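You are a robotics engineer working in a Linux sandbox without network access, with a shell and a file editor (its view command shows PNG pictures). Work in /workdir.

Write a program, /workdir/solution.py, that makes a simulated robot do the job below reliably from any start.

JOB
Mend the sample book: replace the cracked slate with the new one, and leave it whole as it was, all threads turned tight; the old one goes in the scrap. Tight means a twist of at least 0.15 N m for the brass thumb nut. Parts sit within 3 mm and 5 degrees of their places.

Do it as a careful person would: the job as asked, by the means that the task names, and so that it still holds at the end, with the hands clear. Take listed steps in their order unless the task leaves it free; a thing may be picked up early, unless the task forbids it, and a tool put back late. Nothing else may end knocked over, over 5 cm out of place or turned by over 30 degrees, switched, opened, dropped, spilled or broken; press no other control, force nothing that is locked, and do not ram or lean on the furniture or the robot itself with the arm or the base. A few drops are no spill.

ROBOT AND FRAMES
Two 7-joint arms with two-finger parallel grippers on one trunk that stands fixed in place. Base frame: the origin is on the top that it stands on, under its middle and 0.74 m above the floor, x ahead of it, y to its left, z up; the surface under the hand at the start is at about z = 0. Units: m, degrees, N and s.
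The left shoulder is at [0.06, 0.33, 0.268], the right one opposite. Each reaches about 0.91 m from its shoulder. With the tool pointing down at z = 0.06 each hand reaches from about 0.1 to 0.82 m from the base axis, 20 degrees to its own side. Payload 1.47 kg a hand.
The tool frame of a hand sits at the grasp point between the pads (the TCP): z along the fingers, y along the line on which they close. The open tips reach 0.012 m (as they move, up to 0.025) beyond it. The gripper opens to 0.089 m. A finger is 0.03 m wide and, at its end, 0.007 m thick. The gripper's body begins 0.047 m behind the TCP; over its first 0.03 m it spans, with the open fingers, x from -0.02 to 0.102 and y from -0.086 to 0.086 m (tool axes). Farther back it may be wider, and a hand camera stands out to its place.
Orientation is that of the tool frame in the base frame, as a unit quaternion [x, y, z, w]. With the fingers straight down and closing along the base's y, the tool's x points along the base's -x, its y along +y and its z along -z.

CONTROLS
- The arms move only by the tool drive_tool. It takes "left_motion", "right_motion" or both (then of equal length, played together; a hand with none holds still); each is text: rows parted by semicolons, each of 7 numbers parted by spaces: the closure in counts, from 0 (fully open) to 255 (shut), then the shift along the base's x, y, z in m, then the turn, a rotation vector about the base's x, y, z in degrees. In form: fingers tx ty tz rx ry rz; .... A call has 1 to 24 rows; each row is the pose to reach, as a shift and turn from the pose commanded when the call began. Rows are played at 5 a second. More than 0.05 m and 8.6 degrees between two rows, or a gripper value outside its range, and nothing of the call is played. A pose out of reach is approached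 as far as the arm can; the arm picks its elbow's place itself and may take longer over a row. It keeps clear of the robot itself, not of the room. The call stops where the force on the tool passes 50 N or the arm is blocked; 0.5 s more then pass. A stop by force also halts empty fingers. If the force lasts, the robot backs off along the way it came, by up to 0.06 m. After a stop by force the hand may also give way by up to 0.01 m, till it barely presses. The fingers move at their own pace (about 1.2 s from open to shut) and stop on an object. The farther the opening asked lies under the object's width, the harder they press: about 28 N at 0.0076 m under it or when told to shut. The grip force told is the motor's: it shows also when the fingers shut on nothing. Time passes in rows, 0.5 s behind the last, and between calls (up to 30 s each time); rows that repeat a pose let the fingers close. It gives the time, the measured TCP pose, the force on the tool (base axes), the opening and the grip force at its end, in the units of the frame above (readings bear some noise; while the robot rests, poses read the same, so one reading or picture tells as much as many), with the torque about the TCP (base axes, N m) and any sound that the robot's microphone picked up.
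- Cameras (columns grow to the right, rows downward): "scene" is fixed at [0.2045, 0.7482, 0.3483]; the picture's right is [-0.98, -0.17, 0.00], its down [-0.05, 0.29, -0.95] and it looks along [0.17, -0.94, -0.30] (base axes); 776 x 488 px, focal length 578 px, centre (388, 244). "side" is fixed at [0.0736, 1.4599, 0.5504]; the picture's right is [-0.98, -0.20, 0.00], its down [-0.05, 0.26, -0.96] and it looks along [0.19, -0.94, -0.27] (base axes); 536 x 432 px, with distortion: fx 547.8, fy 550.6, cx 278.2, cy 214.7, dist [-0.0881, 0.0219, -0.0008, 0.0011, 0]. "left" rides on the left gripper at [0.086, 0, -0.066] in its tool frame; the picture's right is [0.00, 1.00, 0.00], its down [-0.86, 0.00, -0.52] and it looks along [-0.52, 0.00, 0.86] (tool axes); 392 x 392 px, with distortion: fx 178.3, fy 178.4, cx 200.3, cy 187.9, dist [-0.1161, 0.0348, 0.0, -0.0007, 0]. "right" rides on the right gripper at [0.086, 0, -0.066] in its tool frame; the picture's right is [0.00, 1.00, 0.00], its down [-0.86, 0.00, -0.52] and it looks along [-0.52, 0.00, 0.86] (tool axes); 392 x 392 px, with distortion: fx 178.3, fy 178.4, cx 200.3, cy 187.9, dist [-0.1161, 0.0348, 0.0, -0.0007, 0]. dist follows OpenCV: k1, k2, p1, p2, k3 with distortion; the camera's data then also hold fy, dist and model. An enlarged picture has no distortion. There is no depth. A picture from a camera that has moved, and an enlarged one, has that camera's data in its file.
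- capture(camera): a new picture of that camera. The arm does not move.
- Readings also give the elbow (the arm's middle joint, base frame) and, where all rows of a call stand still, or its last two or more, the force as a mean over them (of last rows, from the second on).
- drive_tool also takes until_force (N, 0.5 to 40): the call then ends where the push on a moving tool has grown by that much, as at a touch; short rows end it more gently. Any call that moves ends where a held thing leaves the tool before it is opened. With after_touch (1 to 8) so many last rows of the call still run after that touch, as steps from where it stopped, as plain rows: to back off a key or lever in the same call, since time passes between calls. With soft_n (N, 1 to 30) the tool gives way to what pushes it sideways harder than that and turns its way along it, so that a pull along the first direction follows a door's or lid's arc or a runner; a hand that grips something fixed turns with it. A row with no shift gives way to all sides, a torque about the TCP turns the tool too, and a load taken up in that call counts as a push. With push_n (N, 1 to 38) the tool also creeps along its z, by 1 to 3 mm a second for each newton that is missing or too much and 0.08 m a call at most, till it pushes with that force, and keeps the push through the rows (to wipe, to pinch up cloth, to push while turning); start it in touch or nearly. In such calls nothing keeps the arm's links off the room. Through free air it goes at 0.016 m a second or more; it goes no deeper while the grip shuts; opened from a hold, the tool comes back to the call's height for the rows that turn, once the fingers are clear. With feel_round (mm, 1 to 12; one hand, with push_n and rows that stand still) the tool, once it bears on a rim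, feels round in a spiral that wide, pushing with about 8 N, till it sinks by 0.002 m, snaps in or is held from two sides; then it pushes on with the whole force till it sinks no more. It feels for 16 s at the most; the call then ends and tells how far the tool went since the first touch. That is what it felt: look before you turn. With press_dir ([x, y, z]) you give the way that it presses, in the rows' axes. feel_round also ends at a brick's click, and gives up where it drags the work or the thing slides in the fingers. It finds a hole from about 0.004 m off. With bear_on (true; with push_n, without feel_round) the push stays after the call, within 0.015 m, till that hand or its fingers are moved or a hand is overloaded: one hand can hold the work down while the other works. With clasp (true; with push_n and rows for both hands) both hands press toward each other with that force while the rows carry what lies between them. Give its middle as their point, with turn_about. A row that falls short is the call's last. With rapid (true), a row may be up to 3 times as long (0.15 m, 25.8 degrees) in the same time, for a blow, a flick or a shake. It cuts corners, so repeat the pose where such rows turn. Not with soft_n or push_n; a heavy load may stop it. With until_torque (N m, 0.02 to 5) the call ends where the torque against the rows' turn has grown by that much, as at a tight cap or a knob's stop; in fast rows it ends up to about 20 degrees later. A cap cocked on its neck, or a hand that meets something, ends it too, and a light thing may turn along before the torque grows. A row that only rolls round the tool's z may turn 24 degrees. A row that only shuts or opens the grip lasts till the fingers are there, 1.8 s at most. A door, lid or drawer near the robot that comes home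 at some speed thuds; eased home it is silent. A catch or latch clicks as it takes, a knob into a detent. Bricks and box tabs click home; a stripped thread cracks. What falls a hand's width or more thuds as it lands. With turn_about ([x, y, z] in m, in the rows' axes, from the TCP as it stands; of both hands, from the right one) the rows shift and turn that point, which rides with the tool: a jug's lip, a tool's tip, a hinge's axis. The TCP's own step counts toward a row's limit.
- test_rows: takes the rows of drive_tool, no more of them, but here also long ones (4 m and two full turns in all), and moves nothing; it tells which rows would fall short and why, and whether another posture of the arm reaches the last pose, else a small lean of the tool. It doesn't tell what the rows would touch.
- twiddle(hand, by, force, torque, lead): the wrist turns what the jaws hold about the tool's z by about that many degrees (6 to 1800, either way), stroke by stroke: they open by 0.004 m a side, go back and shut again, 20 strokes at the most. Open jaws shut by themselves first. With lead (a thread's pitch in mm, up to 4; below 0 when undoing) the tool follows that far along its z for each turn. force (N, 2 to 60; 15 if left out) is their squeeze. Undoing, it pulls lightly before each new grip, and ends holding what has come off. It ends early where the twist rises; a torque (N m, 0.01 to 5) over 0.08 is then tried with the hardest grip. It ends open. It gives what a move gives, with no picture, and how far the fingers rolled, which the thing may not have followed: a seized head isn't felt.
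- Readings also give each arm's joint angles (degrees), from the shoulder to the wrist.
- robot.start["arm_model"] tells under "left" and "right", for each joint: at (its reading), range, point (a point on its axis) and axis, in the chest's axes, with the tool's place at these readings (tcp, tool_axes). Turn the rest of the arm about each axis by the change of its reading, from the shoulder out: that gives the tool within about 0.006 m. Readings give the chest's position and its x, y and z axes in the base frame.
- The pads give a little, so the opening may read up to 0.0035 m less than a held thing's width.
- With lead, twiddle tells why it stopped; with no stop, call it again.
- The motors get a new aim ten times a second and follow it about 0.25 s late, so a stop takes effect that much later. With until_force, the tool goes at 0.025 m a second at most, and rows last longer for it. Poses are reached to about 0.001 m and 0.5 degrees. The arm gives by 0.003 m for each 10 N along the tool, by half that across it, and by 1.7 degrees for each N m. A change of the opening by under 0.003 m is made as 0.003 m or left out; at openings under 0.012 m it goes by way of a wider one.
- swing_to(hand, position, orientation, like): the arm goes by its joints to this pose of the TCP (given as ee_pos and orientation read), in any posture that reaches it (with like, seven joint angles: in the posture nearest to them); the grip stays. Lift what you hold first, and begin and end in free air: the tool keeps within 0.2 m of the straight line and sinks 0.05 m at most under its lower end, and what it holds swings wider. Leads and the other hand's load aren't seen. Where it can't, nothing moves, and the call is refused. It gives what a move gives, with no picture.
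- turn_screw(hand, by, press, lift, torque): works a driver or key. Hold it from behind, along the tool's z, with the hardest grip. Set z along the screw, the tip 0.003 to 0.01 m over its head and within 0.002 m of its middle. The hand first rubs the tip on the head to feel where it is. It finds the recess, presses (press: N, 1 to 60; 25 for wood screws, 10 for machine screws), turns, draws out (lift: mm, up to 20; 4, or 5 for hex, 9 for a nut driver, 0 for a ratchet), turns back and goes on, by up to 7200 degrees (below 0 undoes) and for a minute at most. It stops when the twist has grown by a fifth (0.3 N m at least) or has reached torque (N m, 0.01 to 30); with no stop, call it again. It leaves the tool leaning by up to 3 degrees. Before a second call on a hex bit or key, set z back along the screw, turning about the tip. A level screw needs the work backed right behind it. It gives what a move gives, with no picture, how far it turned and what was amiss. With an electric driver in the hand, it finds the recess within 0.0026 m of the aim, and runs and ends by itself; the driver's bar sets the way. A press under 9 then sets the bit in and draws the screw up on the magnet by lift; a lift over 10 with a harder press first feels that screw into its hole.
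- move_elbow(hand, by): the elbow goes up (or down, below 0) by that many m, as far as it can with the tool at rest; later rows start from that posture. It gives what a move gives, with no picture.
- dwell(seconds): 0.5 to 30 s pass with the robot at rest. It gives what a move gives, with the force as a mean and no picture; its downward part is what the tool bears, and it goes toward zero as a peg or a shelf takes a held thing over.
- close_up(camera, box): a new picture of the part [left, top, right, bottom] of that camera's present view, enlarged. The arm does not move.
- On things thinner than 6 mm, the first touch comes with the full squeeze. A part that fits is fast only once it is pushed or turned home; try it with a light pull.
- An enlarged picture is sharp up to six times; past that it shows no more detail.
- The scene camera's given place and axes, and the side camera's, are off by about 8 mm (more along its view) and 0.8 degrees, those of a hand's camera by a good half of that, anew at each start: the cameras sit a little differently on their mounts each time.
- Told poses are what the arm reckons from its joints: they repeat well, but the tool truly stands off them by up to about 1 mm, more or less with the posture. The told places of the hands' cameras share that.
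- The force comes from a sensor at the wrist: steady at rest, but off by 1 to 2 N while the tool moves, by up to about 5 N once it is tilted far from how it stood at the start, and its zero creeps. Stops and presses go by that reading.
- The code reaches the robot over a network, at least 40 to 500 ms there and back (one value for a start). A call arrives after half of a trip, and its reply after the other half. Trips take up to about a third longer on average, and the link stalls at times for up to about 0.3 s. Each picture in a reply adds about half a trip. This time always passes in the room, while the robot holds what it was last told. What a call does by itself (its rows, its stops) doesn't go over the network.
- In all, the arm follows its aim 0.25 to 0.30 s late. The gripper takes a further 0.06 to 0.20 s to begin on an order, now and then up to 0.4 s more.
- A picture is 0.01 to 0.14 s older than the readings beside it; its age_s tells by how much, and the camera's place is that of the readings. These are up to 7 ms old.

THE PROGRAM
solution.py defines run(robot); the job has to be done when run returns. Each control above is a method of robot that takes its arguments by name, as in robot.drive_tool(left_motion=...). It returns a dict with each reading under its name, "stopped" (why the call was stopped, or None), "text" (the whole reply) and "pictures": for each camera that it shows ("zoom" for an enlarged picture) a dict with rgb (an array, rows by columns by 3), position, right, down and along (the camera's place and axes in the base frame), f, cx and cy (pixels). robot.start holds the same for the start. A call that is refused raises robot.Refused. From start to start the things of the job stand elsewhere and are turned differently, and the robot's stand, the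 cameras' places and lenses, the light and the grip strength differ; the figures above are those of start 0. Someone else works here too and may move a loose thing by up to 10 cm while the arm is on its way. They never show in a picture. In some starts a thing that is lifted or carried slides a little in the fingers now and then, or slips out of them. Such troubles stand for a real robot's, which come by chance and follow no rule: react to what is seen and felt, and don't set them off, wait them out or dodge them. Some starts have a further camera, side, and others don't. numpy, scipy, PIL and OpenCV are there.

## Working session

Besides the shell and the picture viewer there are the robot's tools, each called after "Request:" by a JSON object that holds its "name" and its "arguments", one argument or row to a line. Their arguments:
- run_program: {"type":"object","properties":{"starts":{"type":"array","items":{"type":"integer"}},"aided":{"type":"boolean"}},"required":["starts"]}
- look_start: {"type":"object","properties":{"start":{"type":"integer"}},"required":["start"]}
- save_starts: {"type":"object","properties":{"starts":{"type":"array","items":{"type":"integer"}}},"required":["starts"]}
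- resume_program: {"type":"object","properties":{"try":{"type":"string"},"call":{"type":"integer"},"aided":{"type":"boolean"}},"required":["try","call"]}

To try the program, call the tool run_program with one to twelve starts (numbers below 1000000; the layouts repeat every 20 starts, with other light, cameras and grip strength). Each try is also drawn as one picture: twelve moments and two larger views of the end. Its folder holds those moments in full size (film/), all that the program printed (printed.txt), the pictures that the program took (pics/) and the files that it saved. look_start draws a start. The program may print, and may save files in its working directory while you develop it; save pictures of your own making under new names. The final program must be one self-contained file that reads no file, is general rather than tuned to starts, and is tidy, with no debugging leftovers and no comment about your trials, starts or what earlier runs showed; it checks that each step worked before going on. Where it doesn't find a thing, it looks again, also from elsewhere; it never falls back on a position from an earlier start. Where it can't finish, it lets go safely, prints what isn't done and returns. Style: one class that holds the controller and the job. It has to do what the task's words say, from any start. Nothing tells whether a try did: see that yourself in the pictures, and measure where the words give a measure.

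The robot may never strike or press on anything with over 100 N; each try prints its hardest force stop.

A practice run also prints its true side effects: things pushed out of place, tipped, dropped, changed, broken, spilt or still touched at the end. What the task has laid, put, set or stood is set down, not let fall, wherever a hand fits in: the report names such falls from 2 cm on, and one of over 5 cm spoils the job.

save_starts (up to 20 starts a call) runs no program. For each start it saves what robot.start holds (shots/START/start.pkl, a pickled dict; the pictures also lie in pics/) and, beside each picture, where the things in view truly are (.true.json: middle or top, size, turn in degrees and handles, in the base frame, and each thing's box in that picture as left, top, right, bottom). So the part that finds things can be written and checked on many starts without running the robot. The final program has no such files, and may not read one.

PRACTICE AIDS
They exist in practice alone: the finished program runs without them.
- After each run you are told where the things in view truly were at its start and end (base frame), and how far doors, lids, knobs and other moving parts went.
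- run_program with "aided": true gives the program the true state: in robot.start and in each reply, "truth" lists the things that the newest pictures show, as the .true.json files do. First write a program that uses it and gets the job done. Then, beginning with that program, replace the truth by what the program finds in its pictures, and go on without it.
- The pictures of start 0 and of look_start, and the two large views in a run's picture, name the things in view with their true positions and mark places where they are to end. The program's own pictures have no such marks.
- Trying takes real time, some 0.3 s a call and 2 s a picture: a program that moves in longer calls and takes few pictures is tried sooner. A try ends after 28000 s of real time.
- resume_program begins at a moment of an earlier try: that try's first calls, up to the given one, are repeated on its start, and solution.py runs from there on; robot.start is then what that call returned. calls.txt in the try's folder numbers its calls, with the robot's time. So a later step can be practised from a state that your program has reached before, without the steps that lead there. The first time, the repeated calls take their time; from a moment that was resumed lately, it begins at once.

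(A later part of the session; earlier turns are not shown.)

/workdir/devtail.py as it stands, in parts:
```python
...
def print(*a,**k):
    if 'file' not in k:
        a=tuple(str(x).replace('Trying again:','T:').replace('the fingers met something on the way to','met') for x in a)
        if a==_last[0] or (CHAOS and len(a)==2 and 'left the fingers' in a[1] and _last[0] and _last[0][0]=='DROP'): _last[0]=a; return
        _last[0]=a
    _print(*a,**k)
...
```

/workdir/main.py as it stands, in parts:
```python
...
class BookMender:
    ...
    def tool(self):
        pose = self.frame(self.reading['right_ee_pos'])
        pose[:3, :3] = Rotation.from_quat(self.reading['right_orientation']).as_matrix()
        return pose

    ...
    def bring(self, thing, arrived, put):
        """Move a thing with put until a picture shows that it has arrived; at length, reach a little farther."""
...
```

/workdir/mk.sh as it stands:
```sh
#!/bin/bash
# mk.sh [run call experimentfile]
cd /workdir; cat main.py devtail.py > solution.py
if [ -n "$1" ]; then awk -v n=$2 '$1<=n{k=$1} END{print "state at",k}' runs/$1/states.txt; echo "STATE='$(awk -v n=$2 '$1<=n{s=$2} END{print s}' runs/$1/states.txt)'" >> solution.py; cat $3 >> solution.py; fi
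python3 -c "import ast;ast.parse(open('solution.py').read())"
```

Request:
{"name": "run_program", "arguments": {
  "starts": [3026,3040,3041,3042,3043,3044,3045,3046,3047,3048,3049,3050]
}}

```text
start 3026: the program ran to its end; ended at 786 s after 411 calls; force stops 0; side effects: none; picture: runs/060_start3026/film.png
truly, at the start (base frame, m): sample book back middle [0.317, -0.246, 0.039], turned -38.0 degrees; cork sample middle [0.317, -0.246, 0.021], turned -38.0 degrees; brick sample middle [0.317, -0.246, 0.031], turned -38.0 degrees; new slate middle [0.259, -0.479, 0.005], turned -140.0 degrees; oak sample middle [0.317, -0.246, 0.051], turned -38.0 degrees; sample book cover middle [0.317, -0.246, 0.061], turned -38.0 degrees; brass thumb nut middle [0.27, -0.208, 0.073], turned -38.0 degrees; cracked slate middle [0.317, -0.246, 0.041], turned -38.0 degrees; scrap top [0.326, 0.018, 0.004], turned -74.0 degrees; scrap tray middle [0.326, 0.018, 0.013], turned -74.0 degrees; sample book leaflet middle [0.605, -0.375, 0.133], turned -94.0 degrees
truly, at the end (base frame, m): sample book back middle [0.316, -0.245, 0.039], turned -38.0 degrees; cork sample middle [0.316, -0.245, 0.021], turned -38.0 degrees; brick sample middle [0.316, -0.245, 0.031], turned -38.0 degrees; new slate middle [0.316, -0.246, 0.041], turned -38.0 degrees; oak sample middle [0.316, -0.245, 0.051], turned -38.0 degrees; sample book cover middle [0.316, -0.246, 0.061], turned -38.0 degrees; brass thumb nut middle [0.269, -0.208, 0.073], turned 99.0 degrees; cracked slate middle [0.324, 0.019, 0.009], turned -74.0 degrees; scrap top [0.326, 0.018, 0.004], turned -74.0 degrees; scrap tray middle [0.326, 0.018, 0.013], turned -74.0 degrees; sample book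 leaflet middle [0.605, -0.375, 0.133], turned -94.0 degrees
T: met the sample
T: the cover left the fingers
The book is mended.
calls 411 time 785.6

start 3040: the program ran to its end; ended at 799 s after 408 calls; force stops 0; side effects: none; picture: runs/060_start3040/film.png
truly, at the start (base frame, m): sample book back middle [0.387, -0.143, 0.039], turned -132.0 degrees; cork sample middle [0.387, -0.143, 0.021], turned -132.0 degrees; brick sample middle [0.387, -0.143, 0.031], turned -132.0 degrees; new slate middle [0.276, -0.373, 0.005], turned 157.0 degrees; oak sample middle [0.387, -0.143, 0.051], turned -132.0 degrees; sample book cover middle [0.387, -0.143, 0.061], turned -132.0 degrees; brass thumb nut middle [0.427, -0.099, 0.073], turned -132.0 degrees; cracked slate middle [0.387, -0.143, 0.041], turned -132.0 degrees; scrap top [0.359, 0.162, 0.004], turned -107.0 degrees; scrap tray middle [0.359, 0.162, 0.013], turned -107.0 degrees; sample book leaflet middle [0.656, -0.11, 0.133], turned -104.0 degrees
truly, at the end (base frame, m): sample book back middle [0.385, -0.144, 0.039], turned -132.0 degrees; cork sample middle [0.386, -0.144, 0.021], turned -132.0 degrees; brick sample middle [0.386, -0.144, 0.031], turned -132.0 degrees; new slate middle [0.386, -0.143, 0.041], turned -132.0 degrees; oak sample middle [0.386, -0.143, 0.051], turned -132.0 degrees; sample book cover middle [0.385, -0.144, 0.061], turned -132.0 degrees; brass thumb nut middle [0.425, -0.099, 0.073], turned 12.0 degrees; cracked slate middle [0.357, 0.161, 0.009], turned -107.0 degrees; scrap top [0.359, 0.162, 0.004], turned -107.0 degrees; sample book leaflet middle [0.656, -0.11, 0.133], turned -104.0 degrees; scrap tray middle [0.359, 0.162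, 0.013], turned -107.0 degrees
T: the fingers missed the sample
The book is mended.
calls 408 time 799.0

start 3041: the program ran to its end; ended at 825 s after 398 calls; force stops 0; side effects: none; picture: runs/060_start3041/film.png
truly, at the start (base frame, m): sample book back middle [0.449, -0.022, 0.039], turned -111.0 degrees; cork sample middle [0.449, -0.022, 0.021], turned -111.0 degrees; brick sample middle [0.449, -0.022, 0.031], turned -111.0 degrees; new slate middle [0.18, -0.165, 0.005], turned -85.0 degrees; oak sample middle [0.449, -0.022, 0.051], turned -111.0 degrees; sample book cover middle [0.449, -0.022, 0.061], turned -111.0 degrees; brass thumb nut middle [0.471, 0.034, 0.073], turned -111.0 degrees; cracked slate middle [0.449, -0.022, 0.041], turned -111.0 degrees; scrap top [0.254, 0.089, 0.004], turned -103.0 degrees; sample book leaflet middle [0.671, -0.046, 0.133], turned -84.0 degrees; scrap tray middle [0.254, 0.089, 0.013], turned -103.0 degrees
truly, at the end (base frame, m): sample book back middle [0.448, -0.021, 0.039], turned -110.0 degrees; cork sample middle [0.448, -0.021, 0.021], turned -110.0 degrees; brick sample middle [0.448, -0.021, 0.031], turned -110.0 degrees; new slate middle [0.448, -0.021, 0.041], turned -110.0 degrees; oak sample middle [0.448, -0.021, 0.051], turned -110.0 degrees; sample book cover middle [0.448, -0.021, 0.061], turned -110.0 degrees; brass thumb nut middle [0.469, 0.035, 0.073], turned 12.0 degrees; cracked slate middle [0.252, 0.089, 0.009], turned -102.0 degrees; scrap top [0.254, 0.089, 0.004], turned -103.0 degrees; sample book leaflet middle [0.671, -0.046, 0.133], turned -84.0 degrees; scrap tray middle [0.254, 0.089, 0.013], turned -103.0 degrees
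The book is mended.
calls 398 time 824.9

start 3042: the program ran to its end; ended at 786 s after 443 calls; force stops 0; side effects: none; picture: runs/060_start3042/film.png
truly, at the start (base frame, m): sample book back middle [0.255, -0.207, 0.039], turned -160.0 degrees; cork sample middle [0.255, -0.207, 0.021], turned -160.0 degrees; brick sample middle [0.255, -0.207, 0.031], turned -160.0 degrees; new slate middle [0.282, -0.39, 0.005], turned 108.0 degrees; oak sample middle [0.255, -0.207, 0.051], turned -160.0 degrees; sample book cover middle [0.255, -0.207, 0.061], turned -160.0 degrees; brass thumb nut middle [0.312, -0.187, 0.073], turned -160.0 degrees; cracked slate middle [0.255, -0.207, 0.041], turned -160.0 degrees; scrap top [0.236, 0.165, 0.004], turned -74.0 degrees; sample book leaflet middle [0.563, -0.026, 0.133], turned -103.0 degrees; scrap tray middle [0.236, 0.165, 0.013], turned -74.0 degrees
truly, at the end (base frame, m): sample book back middle [0.255, -0.207, 0.039], turned -160.0 degrees; cork sample middle [0.255, -0.207, 0.021], turned -160.0 degrees; brick sample middle [0.255, -0.207, 0.031], turned -160.0 degrees; new slate middle [0.256, -0.207, 0.041], turned -160.0 degrees; oak sample middle [0.255, -0.207, 0.051], turned -160.0 degrees; sample book cover middle [0.256, -0.207, 0.061], turned -160.0 degrees; brass thumb nut middle [0.312, -0.187, 0.073], turned -42.0 degrees; cracked slate middle [0.236, 0.167, 0.009], turned -73.0 degrees; scrap top [0.236, 0.165, 0.004], turned -74.0 degrees; sample book leaflet middle [0.563, -0.026, 0.133], turned -103.0 degrees; scrap tray middle [0.236, 0.165, 0.013], turned -74.0 degrees
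T: the cracked slate left the fingers
T: the new slate does not go home
The book is mended.
calls 443 time 785.6

start 3043: the program ran to its end; ended at 688 s after 380 calls; force stops 0; side effects: none; picture: runs/060_start3043/film.png
truly, at the start (base frame, m): sample book back middle [0.285, -0.27, 0.039], turned -111.0 degrees; cork sample middle [0.285, -0.27, 0.021], turned -111.0 degrees; brick sample middle [0.285, -0.27, 0.031], turned -111.0 degrees; new slate middle [0.313, -0.499, 0.005], turned 2.0 degrees; oak sample middle [0.285, -0.27, 0.051], turned -111.0 degrees; sample book cover middle [0.285, -0.27, 0.061], turned -111.0 degrees; brass thumb nut middle [0.306, -0.214, 0.073], turned -111.0 degrees; cracked slate middle [0.285, -0.27, 0.041], turned -111.0 degrees; scrap top [0.368, 0.114, 0.004], turned -109.0 degrees; sample book leaflet middle [0.608, -0.083, 0.133], turned -99.0 degrees; scrap tray middle [0.368, 0.114, 0.013], turned -109.0 degrees
truly, at the end (base frame, m): sample book back middle [0.284, -0.27, 0.039], turned -110.0 degrees; cork sample middle [0.285, -0.27, 0.021], turned -110.0 degrees; brick sample middle [0.285, -0.27, 0.031], turned -110.0 degrees; new slate middle [0.284, -0.27, 0.041], turned -110.0 degrees; oak sample middle [0.285, -0.27, 0.051], turned -110.0 degrees; sample book cover middle [0.285, -0.27, 0.061], turned -110.0 degrees; brass thumb nut middle [0.305, -0.214, 0.073], turned 4.0 degrees; cracked slate middle [0.37, 0.111, 0.009], turned -110.0 degrees; scrap top [0.368, 0.114, 0.004], turned -109.0 degrees; sample book leaflet middle [0.608, -0.083, 0.133], turned -99.0 degrees; scrap tray middle [0.368, 0.114, 0.013], turned -109.0 degrees
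The book is mended.
calls 380 time 688.4

start 3044: the program ran to its end; ended at 752 s after 386 calls; force stops 0; side effects: none; picture: runs/060_start3044/film.png
truly, at the start (base frame, m): sample book back middle [0.193, -0.188, 0.039], turned -93.0 degrees; cork sample middle [0.193, -0.188, 0.021], turned -93.0 degrees; brick sample middle [0.193, -0.188, 0.031], turned -93.0 degrees; new slate middle [0.345, -0.288, 0.005], turned -110.0 degrees; oak sample middle [0.193, -0.188, 0.051], turned -93.0 degrees; sample book cover middle [0.193, -0.188, 0.061], turned -93.0 degrees; brass thumb nut middle [0.196, -0.128, 0.073], turned -93.0 degrees; cracked slate middle [0.193, -0.188, 0.041], turned -93.0 degrees; scrap top [0.326, 0.061, 0.004], turned -103.0 degrees; sample book leaflet middle [0.609, -0.197, 0.133], turned -77.0 degrees; scrap tray middle [0.326, 0.061, 0.013], turned -103.0 degrees
truly, at the end (base frame, m): sample book back middle [0.192, -0.189, 0.039], turned -93.0 degrees; cork sample middle [0.192, -0.189, 0.021], turned -93.0 degrees; brick sample middle [0.192, -0.189, 0.031], turned -93.0 degrees; new slate middle [0.192, -0.189, 0.041], turned -92.0 degrees; oak sample middle [0.192, -0.189, 0.051], turned -93.0 degrees; sample book cover middle [0.192, -0.189, 0.061], turned -93.0 degrees; brass thumb nut middle [0.195, -0.129, 0.073], turned 55.0 degrees; cracked slate middle [0.322, 0.047, 0.009], turned -104.0 degrees; scrap top [0.326, 0.061, 0.004], turned -103.0 degrees; scrap tray middle [0.326, 0.061, 0.013], turned -103.0 degrees; sample book leaflet middle [0.609, -0.197, 0.133], turned -77.0 degrees
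The book is mended.
calls 386 time 751.8

start 3045: the program ran to its end; ended at 676 s after 393 calls; force stops 0; side effects: none; picture: runs/060_start3045/film.png
truly, at the start (base frame, m): sample book back middle [0.272, -0.234, 0.039], turned -139.0 degrees; cork sample middle [0.272, -0.234, 0.021], turned -139.0 degrees; brick sample middle [0.272, -0.234, 0.031], turned -139.0 degrees; new slate middle [0.209, -0.483, 0.005], turned 45.0 degrees; oak sample middle [0.272, -0.234, 0.051], turned -139.0 degrees; sample book cover middle [0.272, -0.234, 0.061], turned -139.0 degrees; brass thumb nut middle [0.317, -0.194, 0.073], turned -139.0 degrees; cracked slate middle [0.272, -0.234, 0.041], turned -139.0 degrees; scrap top [0.177, 0.068, 0.004], turned -99.0 degrees; sample book leaflet middle [0.553, -0.317, 0.133], turned -96.0 degrees; scrap tray middle [0.177, 0.068, 0.013], turned -99.0 degrees; tape measure middle [0.63, -0.75, 0.033], turned -115.0 degrees
truly, at the end (base frame, m): sample book back middle [0.272, -0.231, 0.039], turned -138.0 degrees; cork sample middle [0.272, -0.231, 0.021], turned -138.0 degrees; brick sample middle [0.272, -0.231, 0.031], turned -138.0 degrees; new slate middle [0.273, -0.231, 0.041], turned -137.0 degrees; oak sample middle [0.273, -0.231, 0.051], turned -138.0 degrees; sample book cover middle [0.272, -0.231, 0.061], turned -137.0 degrees; brass thumb nut middle [0.317, -0.19, 0.073], turned 10.0 degrees; cracked slate middle [0.178, 0.068, 0.009], turned -100.0 degrees; scrap top [0.177, 0.068, 0.004], turned -99.0 degrees; sample book leaflet middle [0.553, -0.317, 0.133], turned -96.0 degrees; scrap tray middle [0.177, 0.068, 0.013], turned -99.0 degrees
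The book is mended.
calls 393 time 675.6

start 3046: the program ran to its end; ended at 815 s after 449 calls; force stops 0; side effects: none; picture: runs/060_start3046/film.png
truly, at the start (base frame, m): sample book back middle [0.317, -0.246, 0.039], turned -38.0 degrees; cork sample middle [0.317, -0.246, 0.021], turned -38.0 degrees; brick sample middle [0.317, -0.246, 0.031], turned -38.0 degrees; new slate middle [0.259, -0.479, 0.005], turned -140.0 degrees; oak sample middle [0.317, -0.246, 0.051], turned -38.0 degrees; sample book cover middle [0.317, -0.246, 0.061], turned -38.0 degrees; brass thumb nut middle [0.27, -0.208, 0.073], turned -38.0 degrees; cracked slate middle [0.317, -0.246, 0.041], turned -38.0 degrees; scrap top [0.326, 0.018, 0.004], turned -74.0 degrees; sample book leaflet middle [0.605, -0.375, 0.133], turned -94.0 degrees; scrap tray middle [0.326, 0.018, 0.013], turned -74.0 degrees
truly, at the end (base frame, m): sample book back middle [0.315, -0.245, 0.039], turned -38.0 degrees; cork sample middle [0.315, -0.245, 0.021], turned -38.0 degrees; brick sample middle [0.316, -0.245, 0.031], turned -38.0 degrees; new slate middle [0.315, -0.246, 0.041], turned -38.0 degrees; oak sample middle [0.315, -0.245, 0.051], turned -38.0 degrees; sample book cover middle [0.315, -0.245, 0.061], turned -38.0 degrees; brass thumb nut middle [0.268, -0.208, 0.073], turned 105.0 degrees; cracked slate middle [0.324, 0.02, 0.009], turned -74.0 degrees; scrap top [0.326, 0.018, 0.004], turned -74.0 degrees; scrap tray middle [0.326, 0.018, 0.013], turned -74.0 degrees; sample book leaflet middle [0.605, -0.375, 0.133], turned -94.0 degrees
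T: the sample does not go home
T: the sample left the fingers
The book is mended.
calls 449 time 814.9

start 3047: the program ran to its end; ended at 697 s after 389 calls; force stops 0; side effects: none; picture: runs/060_start3047/film.png
truly, at the start (base frame, m): sample book back middle [0.211, -0.052, 0.039], turned -86.0 degrees; cork sample middle [0.211, -0.052, 0.021], turned -86.0 degrees; brick sample middle [0.211, -0.052, 0.031], turned -86.0 degrees; new slate middle [0.258, -0.379, 0.005], turned -177.0 degrees; oak sample middle [0.211, -0.052, 0.051], turned -86.0 degrees; sample book cover middle [0.211, -0.052, 0.061], turned -86.0 degrees; brass thumb nut middle [0.207, 0.008, 0.073], turned -86.0 degrees; cracked slate middle [0.211, -0.052, 0.041], turned -86.0 degrees; scrap top [0.422, 0.078, 0.004], turned -122.0 degrees; scrap tray middle [0.422, 0.078, 0.013], turned -122.0 degrees; sample book leaflet middle [0.652, -0.19, 0.133], turned -92.0 degrees
truly, at the end (base frame, m): sample book back middle [0.211, -0.052, 0.039], turned -86.0 degrees; cork sample middle [0.211, -0.052, 0.021], turned -86.0 degrees; brick sample middle [0.211, -0.052, 0.031], turned -86.0 degrees; new slate middle [0.211, -0.052, 0.041], turned -85.0 degrees; oak sample middle [0.211, -0.052, 0.051], turned -86.0 degrees; sample book cover middle [0.211, -0.052, 0.061], turned -85.0 degrees; brass thumb nut middle [0.206, 0.008, 0.073], turned 61.0 degrees; cracked slate middle [0.424, 0.077, 0.009], turned -122.0 degrees; scrap top [0.422, 0.078, 0.004], turned -122.0 degrees; scrap tray middle [0.422, 0.078, 0.013], turned -122.0 degrees
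T: the cover left the fingers
T: the new slate left the fingers
The book is mended.
calls 389 time 697.0

start 3048: the program ran to its end; ended at 852 s after 410 calls; force stops 0; side effects: none; picture: runs/060_start3048/film.png
truly, at the start (base frame, m): sample book back middle [0.343, -0.161, 0.039], turned -45.0 degrees; cork sample middle [0.343, -0.161, 0.021], turned -45.0 degrees; brick sample middle [0.343, -0.161, 0.031], turned -45.0 degrees; new slate middle [0.205, -0.405, 0.005], turned 64.0 degrees; oak sample middle [0.343, -0.161, 0.051], turned -45.0 degrees; sample book cover middle [0.343, -0.161, 0.061], turned -45.0 degrees; brass thumb nut middle [0.301, -0.119, 0.073], turned -45.0 degrees; cracked slate middle [0.343, -0.161, 0.041], turned -45.0 degrees; scrap top [0.285, 0.159, 0.004], turned -56.0 degrees; sample book leaflet middle [0.563, -0.257, 0.133], turned -90.0 degrees; scrap tray middle [0.285, 0.159, 0.013], turned -56.0 degrees
truly, at the end (base frame, m): sample book back middle [0.342, -0.162, 0.039], turned -44.0 degrees; cork sample middle [0.342, -0.162, 0.021], turned -44.0 degrees; brick sample middle [0.342, -0.162, 0.031], turned -44.0 degrees; new slate middle [0.342, -0.161, 0.041], turned -44.0 degrees; oak sample middle [0.342, -0.162, 0.051], turned -44.0 degrees; sample book cover middle [0.342, -0.162, 0.061], turned -43.0 degrees; brass thumb nut middle [0.299, -0.12, 0.073], turned 80.0 degrees; cracked slate middle [0.285, 0.16, 0.009], turned -55.0 degrees; scrap top [0.285, 0.159, 0.004], turned -56.0 degrees; sample book leaflet middle [0.563, -0.257, 0.133], turned -90.0 degrees; scrap tray middle [0.285, 0.159, 0.013], turned -56.0 degrees
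The book is mended.
calls 410 time 851.4

start 3049: the program ran to its end; ended at 669 s after 413 calls; force stops 0; side effects: none; picture: runs/060_start3049/film.png
truly, at the start (base frame, m): sample book back middle [0.171, -0.083, 0.039], turned -103.0 degrees; cork sample middle [0.171, -0.083, 0.021], turned -103.0 degrees; brick sample middle [0.171, -0.083, 0.031], turned -103.0 degrees; new slate middle [0.361, -0.035, 0.005], turned 179.0 degrees; oak sample middle [0.171, -0.083, 0.051], turned -103.0 degrees; sample book cover middle [0.171, -0.083, 0.061], turned -103.0 degrees; brass thumb nut middle [0.184, -0.024, 0.073], turned -103.0 degrees; cracked slate middle [0.171, -0.083, 0.041], turned -103.0 degrees; scrap top [0.222, 0.202, 0.004], turned -75.0 degrees; sample book leaflet middle [0.599, -0.127, 0.133], turned -88.0 degrees; scrap tray middle [0.222, 0.202, 0.013], turned -75.0 degrees
truly, at the end (base frame, m): sample book back middle [0.171, -0.083, 0.039], turned -103.0 degrees; cork sample middle [0.171, -0.083, 0.021], turned -103.0 degrees; brick sample middle [0.171, -0.083, 0.031], turned -103.0 degrees; new slate middle [0.171, -0.082, 0.041], turned -103.0 degrees; oak sample middle [0.171, -0.082, 0.051], turned -103.0 degrees; sample book cover middle [0.171, -0.082, 0.061], turned -103.0 degrees; brass thumb nut middle [0.185, -0.024, 0.073], turned 46.0 degrees; cracked slate middle [0.225, 0.187, 0.009], turned -74.0 degrees; scrap top [0.222, 0.202, 0.004], turned -75.0 degrees; scrap tray middle [0.222, 0.202, 0.013], turned -75.0 degrees; sample book leaflet middle [0.599, -0.127, 0.133], turned -88.0 degrees
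T: the scrap tray was not where it had been
The book is mended.
calls 413 time 669.4

start 3050: the program ran to its end; ended at 1069 s after 597 calls; force stops 0; side effects: none; picture: runs/060_start3050/film.png
truly, at the start (base frame, m): sample book back middle [0.273, -0.231, 0.039], turned -88.0 degrees; cork sample middle [0.273, -0.231, 0.021], turned -88.0 degrees; brick sample middle [0.273, -0.231, 0.031], turned -88.0 degrees; new slate middle [0.318, -0.397, 0.005], turned -8.0 degrees; oak sample middle [0.273, -0.231, 0.051], turned -88.0 degrees; sample book cover middle [0.273, -0.231, 0.061], turned -88.0 degrees; brass thumb nut middle [0.271, -0.171, 0.073], turned -88.0 degrees; cracked slate middle [0.273, -0.231, 0.041], turned -88.0 degrees; scrap top [0.513, 0.05, 0.004], turned -99.0 degrees; scrap tray middle [0.513, 0.05, 0.013], turned -99.0 degrees; sample book leaflet middle [0.555, -0.314, 0.133], turned -99.0 degrees
truly, at the end (base frame, m): sample book back middle [0.271, -0.231, 0.039], turned -87.0 degrees; cork sample middle [0.271, -0.231, 0.021], turned -87.0 degrees; brick sample middle [0.271, -0.231, 0.031], turned -87.0 degrees; new slate middle [0.271, -0.231, 0.041], turned -87.0 degrees; oak sample middle [0.271, -0.231, 0.051], turned -87.0 degrees; sample book cover middle [0.271, -0.231, 0.061], turned -87.0 degrees; brass thumb nut middle [0.268, -0.171, 0.073], turned 110.0 degrees; cracked slate middle [0.513, 0.05, 0.009], turned -100.0 degrees; scrap top [0.513, 0.05, 0.004], turned -99.0 degrees; sample book leaflet middle [0.555, -0.314, 0.133], turned -99.0 degrees; scrap tray middle [0.513, 0.05, 0.013], turned -99.0 degrees
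T: the cover left the fingers
T: met the cover
T: the thumb nut left the fingers
T: the thumb nut has shifted in the fingers
The book is mended.
calls 597 time 1068.5
```

```bash
cd /workdir; diff main.py main_v11.py && echo same; cat x1.py; sed -n 200,212p runs/059_start3026/calls.txt | cut -c1-120; grep -c REFUSED runs/059_start3026/log.txt; cut -d' ' -f1 runs/059_start3026/states.txt | tr '\n' ' ' | cut -c1-400; grep -c "DRAG" runs/060*/log.txt
```

```text
same
def experiment(d):
    def T():
        r=d.robot.capture(camera='right'); d.keep(r); return [(t['yaw']) for k,t in d.T.items() if k in('sample book back','brass thumb nut')]
    d.held=None; d.aim=d.tool(); d.closure=129; d.nut.pose=d.goals(d.nut)[0]; d.locate(d.nut)
    for back in (40,75,110,143,160):
        grip,stroke=d.grasp_nut(False); d.close_on(d.nut); d.move(d.rolled(grip,min(back,150)),turn_step=12); d.set_opening(0.044); a=T()
        n=d.n; ok=d.tighten(); print('back',back,a,'tight',ok,d.n-n,'calls',T())
200 421.6 s close_up
201 421.9 s close_up
202 425.9 s drive_tool
203 426.1 s close_up
204 432.3 s drive_tool
205 433.3 s drive_tool
206 433.5 s close_up
207 435.6 s close_up
208 435.9 s close_up
209 441.9 s drive_tool
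210 444.1 s drive_tool
211 446.7 s drive_tool
212 450.4 s drive_tool
0
3 4 5 6 8 10 12 14 16 18 20 112 120 122 123 131 133 136 138 141 142 153 162 165 166 173 180 182 183 190 194 196 199 200 202 205 206 207 208 219 222 223 225 226 229 230 239 241 245 248 251 253 256 257 257 258 263 267 271 275 279 283 287 292 297 302 307 312 317 322 327 
runs/060_start3026/log.txt:0
runs/060_start3040/log.txt:0
runs/060_start3041/log.txt:0
runs/060_start3042/log.txt:1
runs/060_start3043/log.txt:0
runs/060_start3044/log.txt:0
runs/060_start3045/log.txt:0
runs/060_start3046/log.txt:0
runs/060_start3047/log.txt:0
runs/060_start3048/log.txt:0
runs/060_start3049/log.txt:0
runs/060_start3050/log.txt:0
```

```bash
cd /workdir; cat > x1.py <<'EOF'
def experiment(d):
    d.aim=d.tool()
    d.bring(d.cracked_slate,d.is_scrapped,d.scrap_plate)
    print('scrapped')
EOF
./mk.sh 059_start3026 208 x1.py
```

```text
state at 208
```

Request:
{"name": "resume_program", "arguments": {
  "try": "059_start3026",
  "call": 208
}}

```text
start 3026: the program ran to its end; ended at 806 s after 165 calls; force stops 0; side effects: none; picture: runs/061_start3026/film.png
truly, at the start (base frame, m): sample book back middle [0.317, -0.246, 0.039], turned -38.0 degrees; cork sample middle [0.317, -0.246, 0.021], turned -38.0 degrees; brick sample middle [0.317, -0.246, 0.031], turned -38.0 degrees; new slate middle [0.259, -0.479, 0.005], turned -140.0 degrees; oak sample middle [0.317, -0.246, 0.051], turned -38.0 degrees; sample book cover middle [0.317, -0.246, 0.061], turned -38.0 degrees; brass thumb nut middle [0.27, -0.208, 0.073], turned -38.0 degrees; cracked slate middle [0.317, -0.246, 0.041], turned -38.0 degrees; scrap top [0.326, 0.018, 0.004], turned -74.0 degrees; scrap tray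 middle [0.326, 0.018, 0.013], turned -74.0 degrees; sample book leaflet middle [0.605, -0.375, 0.133], turned -94.0 degrees
truly, at the end (base frame, m): sample book back middle [0.317, -0.246, 0.039], turned -38.0 degrees; cork sample middle [0.317, -0.246, 0.021], turned -38.0 degrees; brick sample middle [0.317, -0.246, 0.031], turned -38.0 degrees; new slate middle [0.259, -0.479, 0.005], turned -140.0 degrees; oak sample middle [0.37, -0.521, 0.005], turned -110.0 degrees; sample book cover middle [0.49, 0.024, 0.005], turned -62.0 degrees; brass thumb nut middle [0.421, -0.131, 0.007], turned 57.0 degrees; cracked slate middle [0.319, 0.017, 0.009], turned -72.0 degrees; scrap top [0.322, 0.016, 0.004], turned -71.0 degrees; scrap tray middle [0.322, 0.016, 0.013], turned -71.0 degrees
T: the arm stopped in row 1 (right hand): the held thing left the tool; the commanded pose is now the measured one
scrapped
calls 373 time 805.4
```

```bash
cd /workdir; grep -v "^   fit\|travel<\|PIC" runs/061_start3026/log.txt | cut -c1-150 | awk '/DRAG|NOTE|GRIP|RECOVER|close_on|drag_free|SILH|REFINED|SPOT|turn_over/' | cut -c1-140 | head -120
```

```text
   NOTE cracked slate (411.4 44.9 16.5 y-67.88 t0.40,17.23) moved 0.3 
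   NOTE cover (490.9 -29.8 10.0 y-60.18 t-0.00,0.00) moved 0.3 
   NOTE scrap tray (325.5 17.7 26.0 y106.68 t0.00,0.00) moved 0.7 
   GRIP cracked slate None
   DRAG cracked slate (411.4 44.9 16.5 y-67.88 t0.40,17.23)
215 449s set_opening<drag_free (431.8 52.6 139.6 y-67.98 t0.06,-0.32) F [0.0, 0.1, 0.4] M [-0.03, -0.02, 0.01] w0.0 q [12, 21, 37, 110, -16,
216 453s drag_free<drag_free (431.6 53.2 65.4 y-67.98 t0.06,-0.32) F [0.2, -0.1, 0.6] M [0.01, 0.02, 0.02] w0.0 q [16, 28, 32, 113, -21, 44,
217 456s drag_free<drag_free (432.2 53.0 43.1 y-67.98 t0.06,-0.32) F [-0.2, 0.1, 1.2] M [-0.04, -0.02, 0.02] w0.0 q [17, 31, 30, 113, -23, 4
218 458s drag_free<drag_free (432.5 53.4 42.9 y-67.98 t0.16,-0.38) F [-1.9, -1.8, 6.3] M [-0.16, -0.02, -0.02] w0.0 q [18, 31, 30, 113, -23,
219 464s drag_free<drag_free (438.4 97.4 27.2 y-67.98 t0.06,-0.32) F [-0.1, 0.0, 0.2] M [0.0, -0.01, 0.02] w0.0 q [24, 38, 28, 103, -25, 44,
220 466s rise<drag_free (437.9 97.6 140.2 y-67.83 t-0.00,-0.41) F [0.4, -0.1, 0.4] M [0.01, 0.06, 0.02] w0.0 q [22, 27, 32, 100, -17, 57, 12
221 468s set_opening<drag_free (437.9 97.8 140.1 y-67.82 t-0.03,-0.25) F [0.1, -0.0, 0.3] M [0.02, 0.03, 0.02] w66.0 q [22, 27, 32, 100, -17
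   SILHOUETTE cracked slate (409.8 57.2 14.6 y-66.58 t0.03,25.40) 26 
   REFINED (411.3 57.4 11.3 y-66.33 t0.08,17.11) 17 inverted False
   NOTE cracked slate (409.9 56.8 16.0 y-66.33 t0.08,17.11) moved 33.6 
   NOTE cover (492.1 -15.9 10.0 y-58.66 t-0.00,0.00) moved 14.0 
   NOTE scrap tray (324.6 16.4 26.0 y106.55 t0.00,0.00) moved 1.6 
   GRIP cracked slate None
   DRAG cracked slate (409.9 56.8 16.0 y-66.33 t0.08,17.11)
239 507s set_opening<drag_free (429.7 65.7 140.1 y-66.17 t-0.07,0.32) F [0.0, 0.1, 0.4] M [0.0, -0.03, 0.02] w0.0 q [15, 23, 36, 107, -16, 5
240 511s drag_free<drag_free (429.5 66.1 65.5 y-66.17 t-0.07,0.32) F [0.2, 0.3, 0.2] M [-0.03, 0.02, 0.02] w0.0 q [17, 30, 33, 110, -22, 46,
241 514s drag_free<drag_free (429.9 66.2 43.3 y-66.17 t0.03,0.25) F [-0.1, -0.5, 1.4] M [0.0, 0.02, 0.01] w0.0 q [18, 33, 31, 110, -24, 44, 
242 516s drag_free<drag_free (430.1 66.6 43.2 y-66.33 t0.10,-0.06) F [-0.9, -1.4, 6.2] M [-0.08, -0.04, 0.0] w0.0 q [19, 33, 31, 110, -24, 4
243 522s drag_free<drag_free (434.7 110.7 28.1 y-66.17 t0.06,0.10) F [0.2, 0.0, 0.5] M [0.0, 0.01, 0.02] w0.0 q [25, 40, 28, 101, -25, 46, 1
244 523s rise<drag_free (434.5 110.1 140.2 y-66.33 t0.06,0.10) F [-0.1, 0.1, 0.0] M [-0.01, -0.03, 0.02] w0.0 q [23, 29, 32, 97, -18, 59, 12
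245 526s set_opening<drag_free (434.5 110.3 140.0 y-66.33 t0.06,0.10) F [0.2, 0.0, 0.4] M [0.01, 0.03, 0.01] w66.5 q [23, 29, 32, 97, -18, 5
   SILHOUETTE cracked slate (409.9 67.5 14.4 y-64.31 t-0.01,24.88) 26 
   REFINED (411.2 68.0 11.4 y-64.11 t0.02,16.36) 17 inverted False
   NOTE cracked slate (410.0 67.3 16.2 y-64.11 t0.02,16.36) moved 34.5 
   NOTE cover (492.4 -6.1 10.0 y-60.20 t-0.00,0.00) moved 9.8 
   NOTE scrap tray (324.7 16.0 26.0 y106.66 t0.00,0.00) moved 0.4 
   GRIP cracked slate None
   DRAG cracked slate (410.0 67.3 16.2 y-64.11 t0.02,16.36)
263 565s set_opening<drag_free (429.5 77.0 139.8 y-64.27 t-0.04,0.16) F [0.3, -0.0, 0.5] M [0.01, 0.05, 0.01] w0.0 q [17, 24, 35, 105, -17, 
264 569s drag_free<drag_free (429.8 76.9 64.9 y-64.27 t-0.04,0.16) F [0.2, 0.0, 0.6] M [0.01, 0.02, 0.02] w0.0 q [18, 32, 33, 108, -23, 47, 
265 572s drag_free<drag_free (430.1 76.8 43.1 y-64.27 t-0.04,0.16) F [0.5, 0.3, 1.4] M [0.01, 0.01, 0.02] w0.0 q [19, 34, 31, 108, -24, 45, 
266 574s drag_free<drag_free (430.3 77.1 43.0 y-64.27 t0.22,0.13) F [-1.1, -1.6, 6.1] M [-0.1, 0.0, -0.01] w0.0 q [20, 34, 31, 108, -24, 45,
267 580s drag_free<drag_free (433.0 121.6 23.2 y-64.17 t0.10,-0.06) F [0.5, -0.9, 3.1] M [-0.03, 0.0, 0.01] w0.0 q [26, 42, 28, 99, -26, 46,
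268 581s rise<drag_free (432.2 121.5 138.2 y-64.17 t-0.06,-0.10) F [0.2, -0.2, 0.4] M [0.02, 0.02, 0.02] w0.0 q [24, 31, 32, 96, -18, 59, 12
269 584s set_opening<drag_free (432.5 121.6 138.6 y-64.17 t-0.06,-0.10) F [0.3, 0.0, 0.4] M [0.01, 0.01, 0.03] w66.5 q [24, 31, 32, 95, -18,
   SILHOUETTE cracked slate (407.3 77.1 14.2 y-63.92 t-0.08,24.01) 25 
   REFINED (408.6 77.4 10.8 y-63.81 t0.04,15.85) 16 inverted False
   NOTE cracked slate (407.4 76.8 15.6 y-63.81 t0.04,15.85) moved 35.9 
   NOTE cover (491.6 5.3 10.0 y-59.24 t-0.00,0.00) moved 11.5 
   NOTE scrap tray (324.8 15.9 26.0 y106.65 t0.00,0.00) moved 0.1 
   GRIP cracked slate None
   DRAG cracked slate (407.4 76.8 15.6 y-63.81 t0.04,15.85)
287 623s set_opening<drag_free (427.5 86.9 138.7 y-63.76 t0.02,0.26) F [0.2, -0.0, 0.5] M [0.0, 0.02, 0.01] w0.0 q [17, 26, 36, 103, -18, 57
288 627s drag_free<drag_free (426.7 87.2 63.1 y-63.76 t0.02,0.26) F [0.0, 0.2, 0.4] M [-0.02, -0.01, 0.03] w0.0 q [20, 33, 32, 106, -23, 48,
289 630s drag_free<drag_free (428.0 86.8 43.1 y-63.76 t0.02,0.26) F [0.3, 0.0, 1.2] M [0.02, 0.02, 0.02] w0.0 q [21, 35, 30, 106, -24, 45, 1
290 632s drag_free<drag_free (427.7 86.9 42.9 y-63.76 t0.06,0.10) F [0.2, -0.9, 6.3] M [-0.09, -0.01, 0.01] w0.0 q [21, 35, 30, 107, -24, 45
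291 638s drag_free<drag_free (430.3 131.9 23.1 y-63.76 t0.12,0.19) F [-1.4, -1.9, 5.1] M [-0.08, 0.03, -0.01] w0.0 q [28, 43, 28, 97, -26, 4
292 640s rise<drag_free (429.4 130.8 136.9 y-63.76 t0.02,0.26) F [0.1, -0.4, 0.0] M [0.03, 0.02, 0.01] w0.0 q [26, 32, 32, 94, -18, 60, 126]
293 641s set_opening<drag_free (429.8 131.4 138.2 y-63.76 t-0.16,-0.04) F [0.2, -0.1, 0.4] M [0.03, 0.01, 0.01] w66.5 q [26, 32, 31, 94, -18
   SILHOUETTE cracked slate (404.7 83.5 13.8 y-63.40 t-0.00,23.33) 24 
   REFINED (406.0 84.0 10.6 y-63.17 t0.06,15.05) 15 inverted False
   NOTE cracked slate (404.9 83.4 15.4 y-63.17 t0.06,15.05) moved 38.7 
   NOTE cover (490.8 12.1 10.0 y-59.56 t-0.00,0.00) moved 6.8 
   NOTE scrap tray (324.4 15.5 26.0 y106.75 t0.00,0.00) moved 0.5 
   GRIP cracked slate None
   DRAG cracked slate (404.9 83.4 15.4 y-63.17 t0.06,15.05)
311 680s set_opening<drag_free (424.2 93.0 137.7 y-63.09 t-0.26,0.02) F [0.2, -0.0, 0.4] M [0.02, 0.02, 0.02] w0.0 q [19, 26, 34, 103, -17, 
312 684s drag_free<drag_free (424.2 93.2 61.7 y-63.09 t-0.26,0.02) F [0.4, 0.2, 0.7] M [-0.02, 0.05, 0.02] w0.0 q [21, 33, 32, 106, -23, 47,
313 687s drag_free<drag_free (424.6 93.6 44.0 y-63.03 t-0.31,-0.08) F [0.2, 0.1, 1.6] M [0.0, 0.0, 0.03] w0.0 q [22, 35, 31, 106, -24, 45, 1
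314 690s drag_free<drag_free (424.8 94.0 42.8 y-63.09 t-0.22,-0.14) F [0.3, -0.1, 5.8] M [-0.08, 0.02, 0.02] w0.0 q [22, 35, 30, 106, -24, 4
315 695s drag_free<drag_free (427.3 137.5 28.9 y-63.09 t-0.16,-0.04) F [0.2, 0.0, 0.7] M [0.01, 0.03, 0.02] w0.0 q [28, 42, 28, 96, -25, 48,
316 697s rise<drag_free (426.5 137.7 140.1 y-63.09 t-0.32,-0.08) F [0.2, -0.2, 0.0] M [0.04, 0.03, 0.01] w0.0 q [26, 32, 32, 93, -18, 60, 12
317 699s set_opening<drag_free (426.7 138.0 140.5 y-63.09 t-0.32,-0.08) F [0.4, -0.0, 0.3] M [0.0, 0.04, 0.01] w66.5 q [26, 32, 32, 93, -18,
   NOTE cracked slate (404.6 95.9 15.9 y-61.42 t0.72,5.45) moved 32.5 
   NOTE cover (489.3 22.9 10.0 y-61.74 t-0.00,0.00) moved 10.9 
   NOTE scrap tray (322.6 16.0 26.0 y106.71 t0.00,0.00) moved 1.8 
   GRIP cracked slate (0, '(30.0 0.0 17.5 y180.00 t-0.00,0.00)', 0.057)
331 725s set_opening<close_on (416.5 69.6 33.9 y118.31 t-0.84,5.30) F [0.5, -0.5, 5.4] M [0.0, 0.06, 0.02] w0.0 q [-3, 45, 57, 114, -57, 48,
   RECOVER None
   NOTE cracked slate (386.8 88.1 10.0 y-68.96 t-0.00,0.00) moved 19.4 
   NOTE cover (489.2 22.9 10.0 y-61.78 t-0.00,0.00) moved 0.2 
   NOTE scrap tray (321.3 14.3 26.0 y108.87 t0.00,0.00) moved 2.1 
   GRIP cracked slate None
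   DRAG cracked slate (386.8 88.1 10.0 y-68.96 t-0.00,0.00)
340 741s set_opening<drag_free (387.6 88.0 139.5 y-68.97 t0.00,0.00) F [0.3, -0.0, 0.5] M [0.01, 0.03, 0.02] w0.0 q [19, 21, 37, 110, -15, 5
341 745s drag_free<drag_free (386.9 88.2 51.1 y-68.97 t0.00,0.00) F [0.2, -0.1, 0.7] M [0.03, 0.04, 0.01] w0.0 q [23, 30, 31, 113, -22, 43, 
342 748s drag_free<drag_free (387.3 87.8 33.3 y-68.97 t0.09,-0.06) F [0.1, 0.0, 1.0] M [-0.01, 0.04, 0.01] w0.0 q [24, 32, 30, 113, -24, 41,
343 750s drag_free<drag_free (387.3 87.9 33.3 y-68.97 t0.09,-0.06) F [-1.6, -2.4, 6.6] M [-0.1, 0.09, 0.0] w0.0 q [24, 32, 30, 113, -24, 41,
344 756s drag_free<drag_free (383.7 132.4 33.2 y-69.06 t0.19,-0.13) F [0.1, -3.0, 6.2] M [-0.07, 0.06, 0.02] w0.0 q [30, 37, 28, 105, -24, 4
345 758s rise<drag_free (381.4 132.6 136.2 y-69.06 t0.09,-0.06) F [0.2, 0.0, 0.2] M [0.0, 0.03, 0.01] w0.0 q [28, 26, 32, 102, -17, 56, 135]
346 760s set_opening<drag_free (381.7 133.0 136.4 y-68.97 t0.09,-0.06) F [0.3, -0.1, 0.5] M [-0.02, 0.05, 0.01] w66.8 q [28, 26, 32, 102, -1
   NOTE cracked slate (383.3 132.2 10.0 y-68.87 t-0.00,0.00) moved 1.4 
   NOTE scrap tray (321.4 13.6 26.0 y108.72 t0.00,0.00) moved 0.7 
   GRIP cracked slate (0, '(-45.0 -0.0 14.5 y180.00 t0.00,0.00)', 0.066)
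354 775s set_opening<close_on (365.6 174.7 22.0 y111.35 t-0.03,0.16) F [-0.1, -0.6, 2.6] M [-0.23, -0.06, -0.07] w50.0 q [17, 55, 53, 95, -5
   NOTE scrap tray (322.8 16.3 26.0 y108.22 t0.00,0.00) moved 3.0 
   NOTE cracked slate (319.5 16.2 12.8 y-71.66 t-0.00,0.00) moved 0.8 
   NOTE scrap tray (321.4 16.7 26.0 y108.72 t0.00,0.00) moved 1.5 
```

View /workdir/runs/061_start3026/film.png

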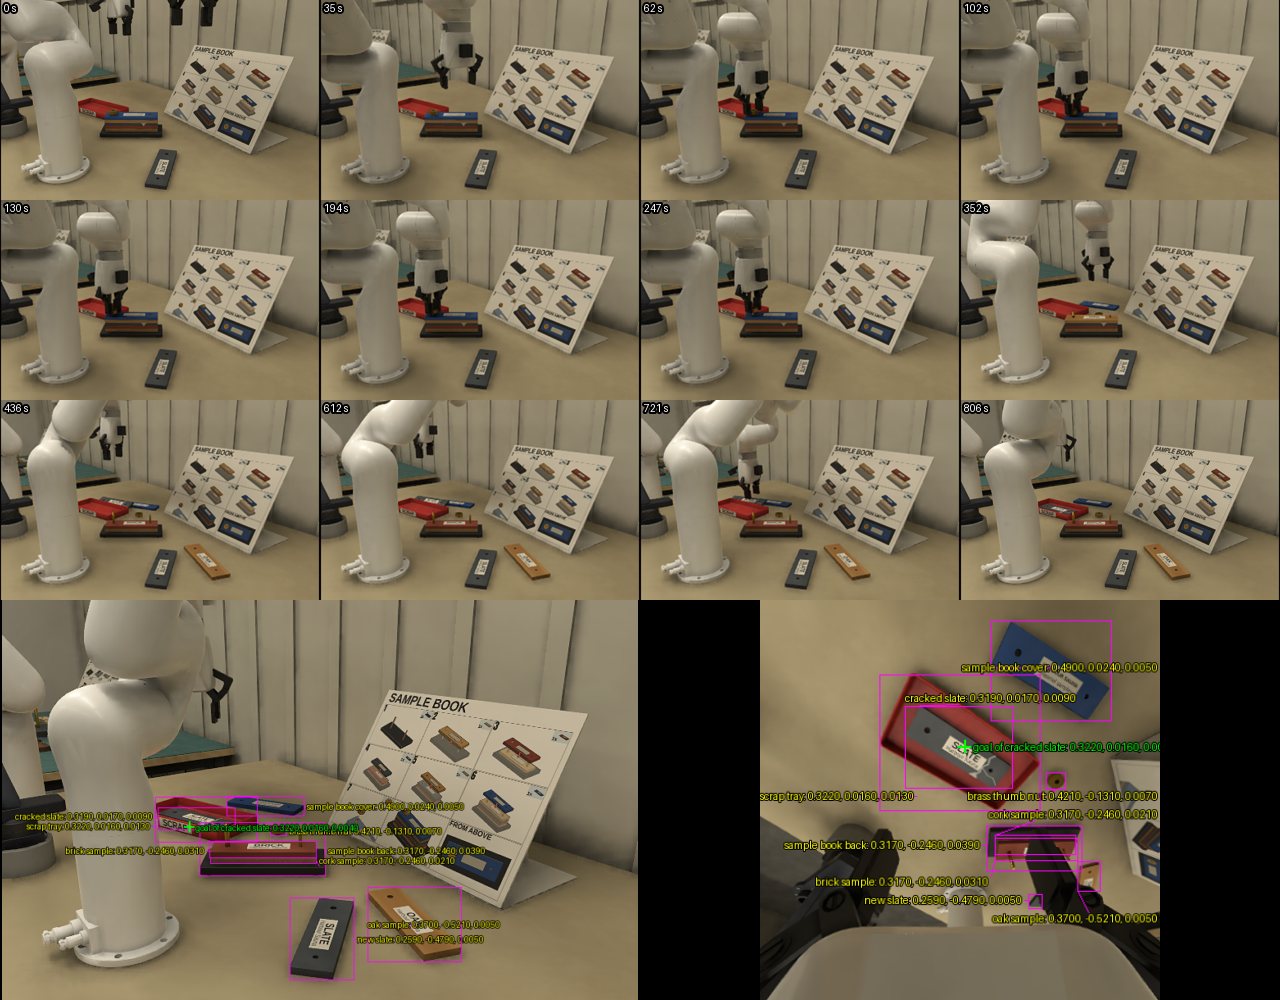

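```bash
cd /workdir; ./mk.sh; tail -3 solution.py
```

```text
    try: experiment(d) if STATE else d.run()
    except Exception: traceback.print_exc(file=sys.stdout)
    print('calls',d.n,'time',d.reading['time_s'])
```

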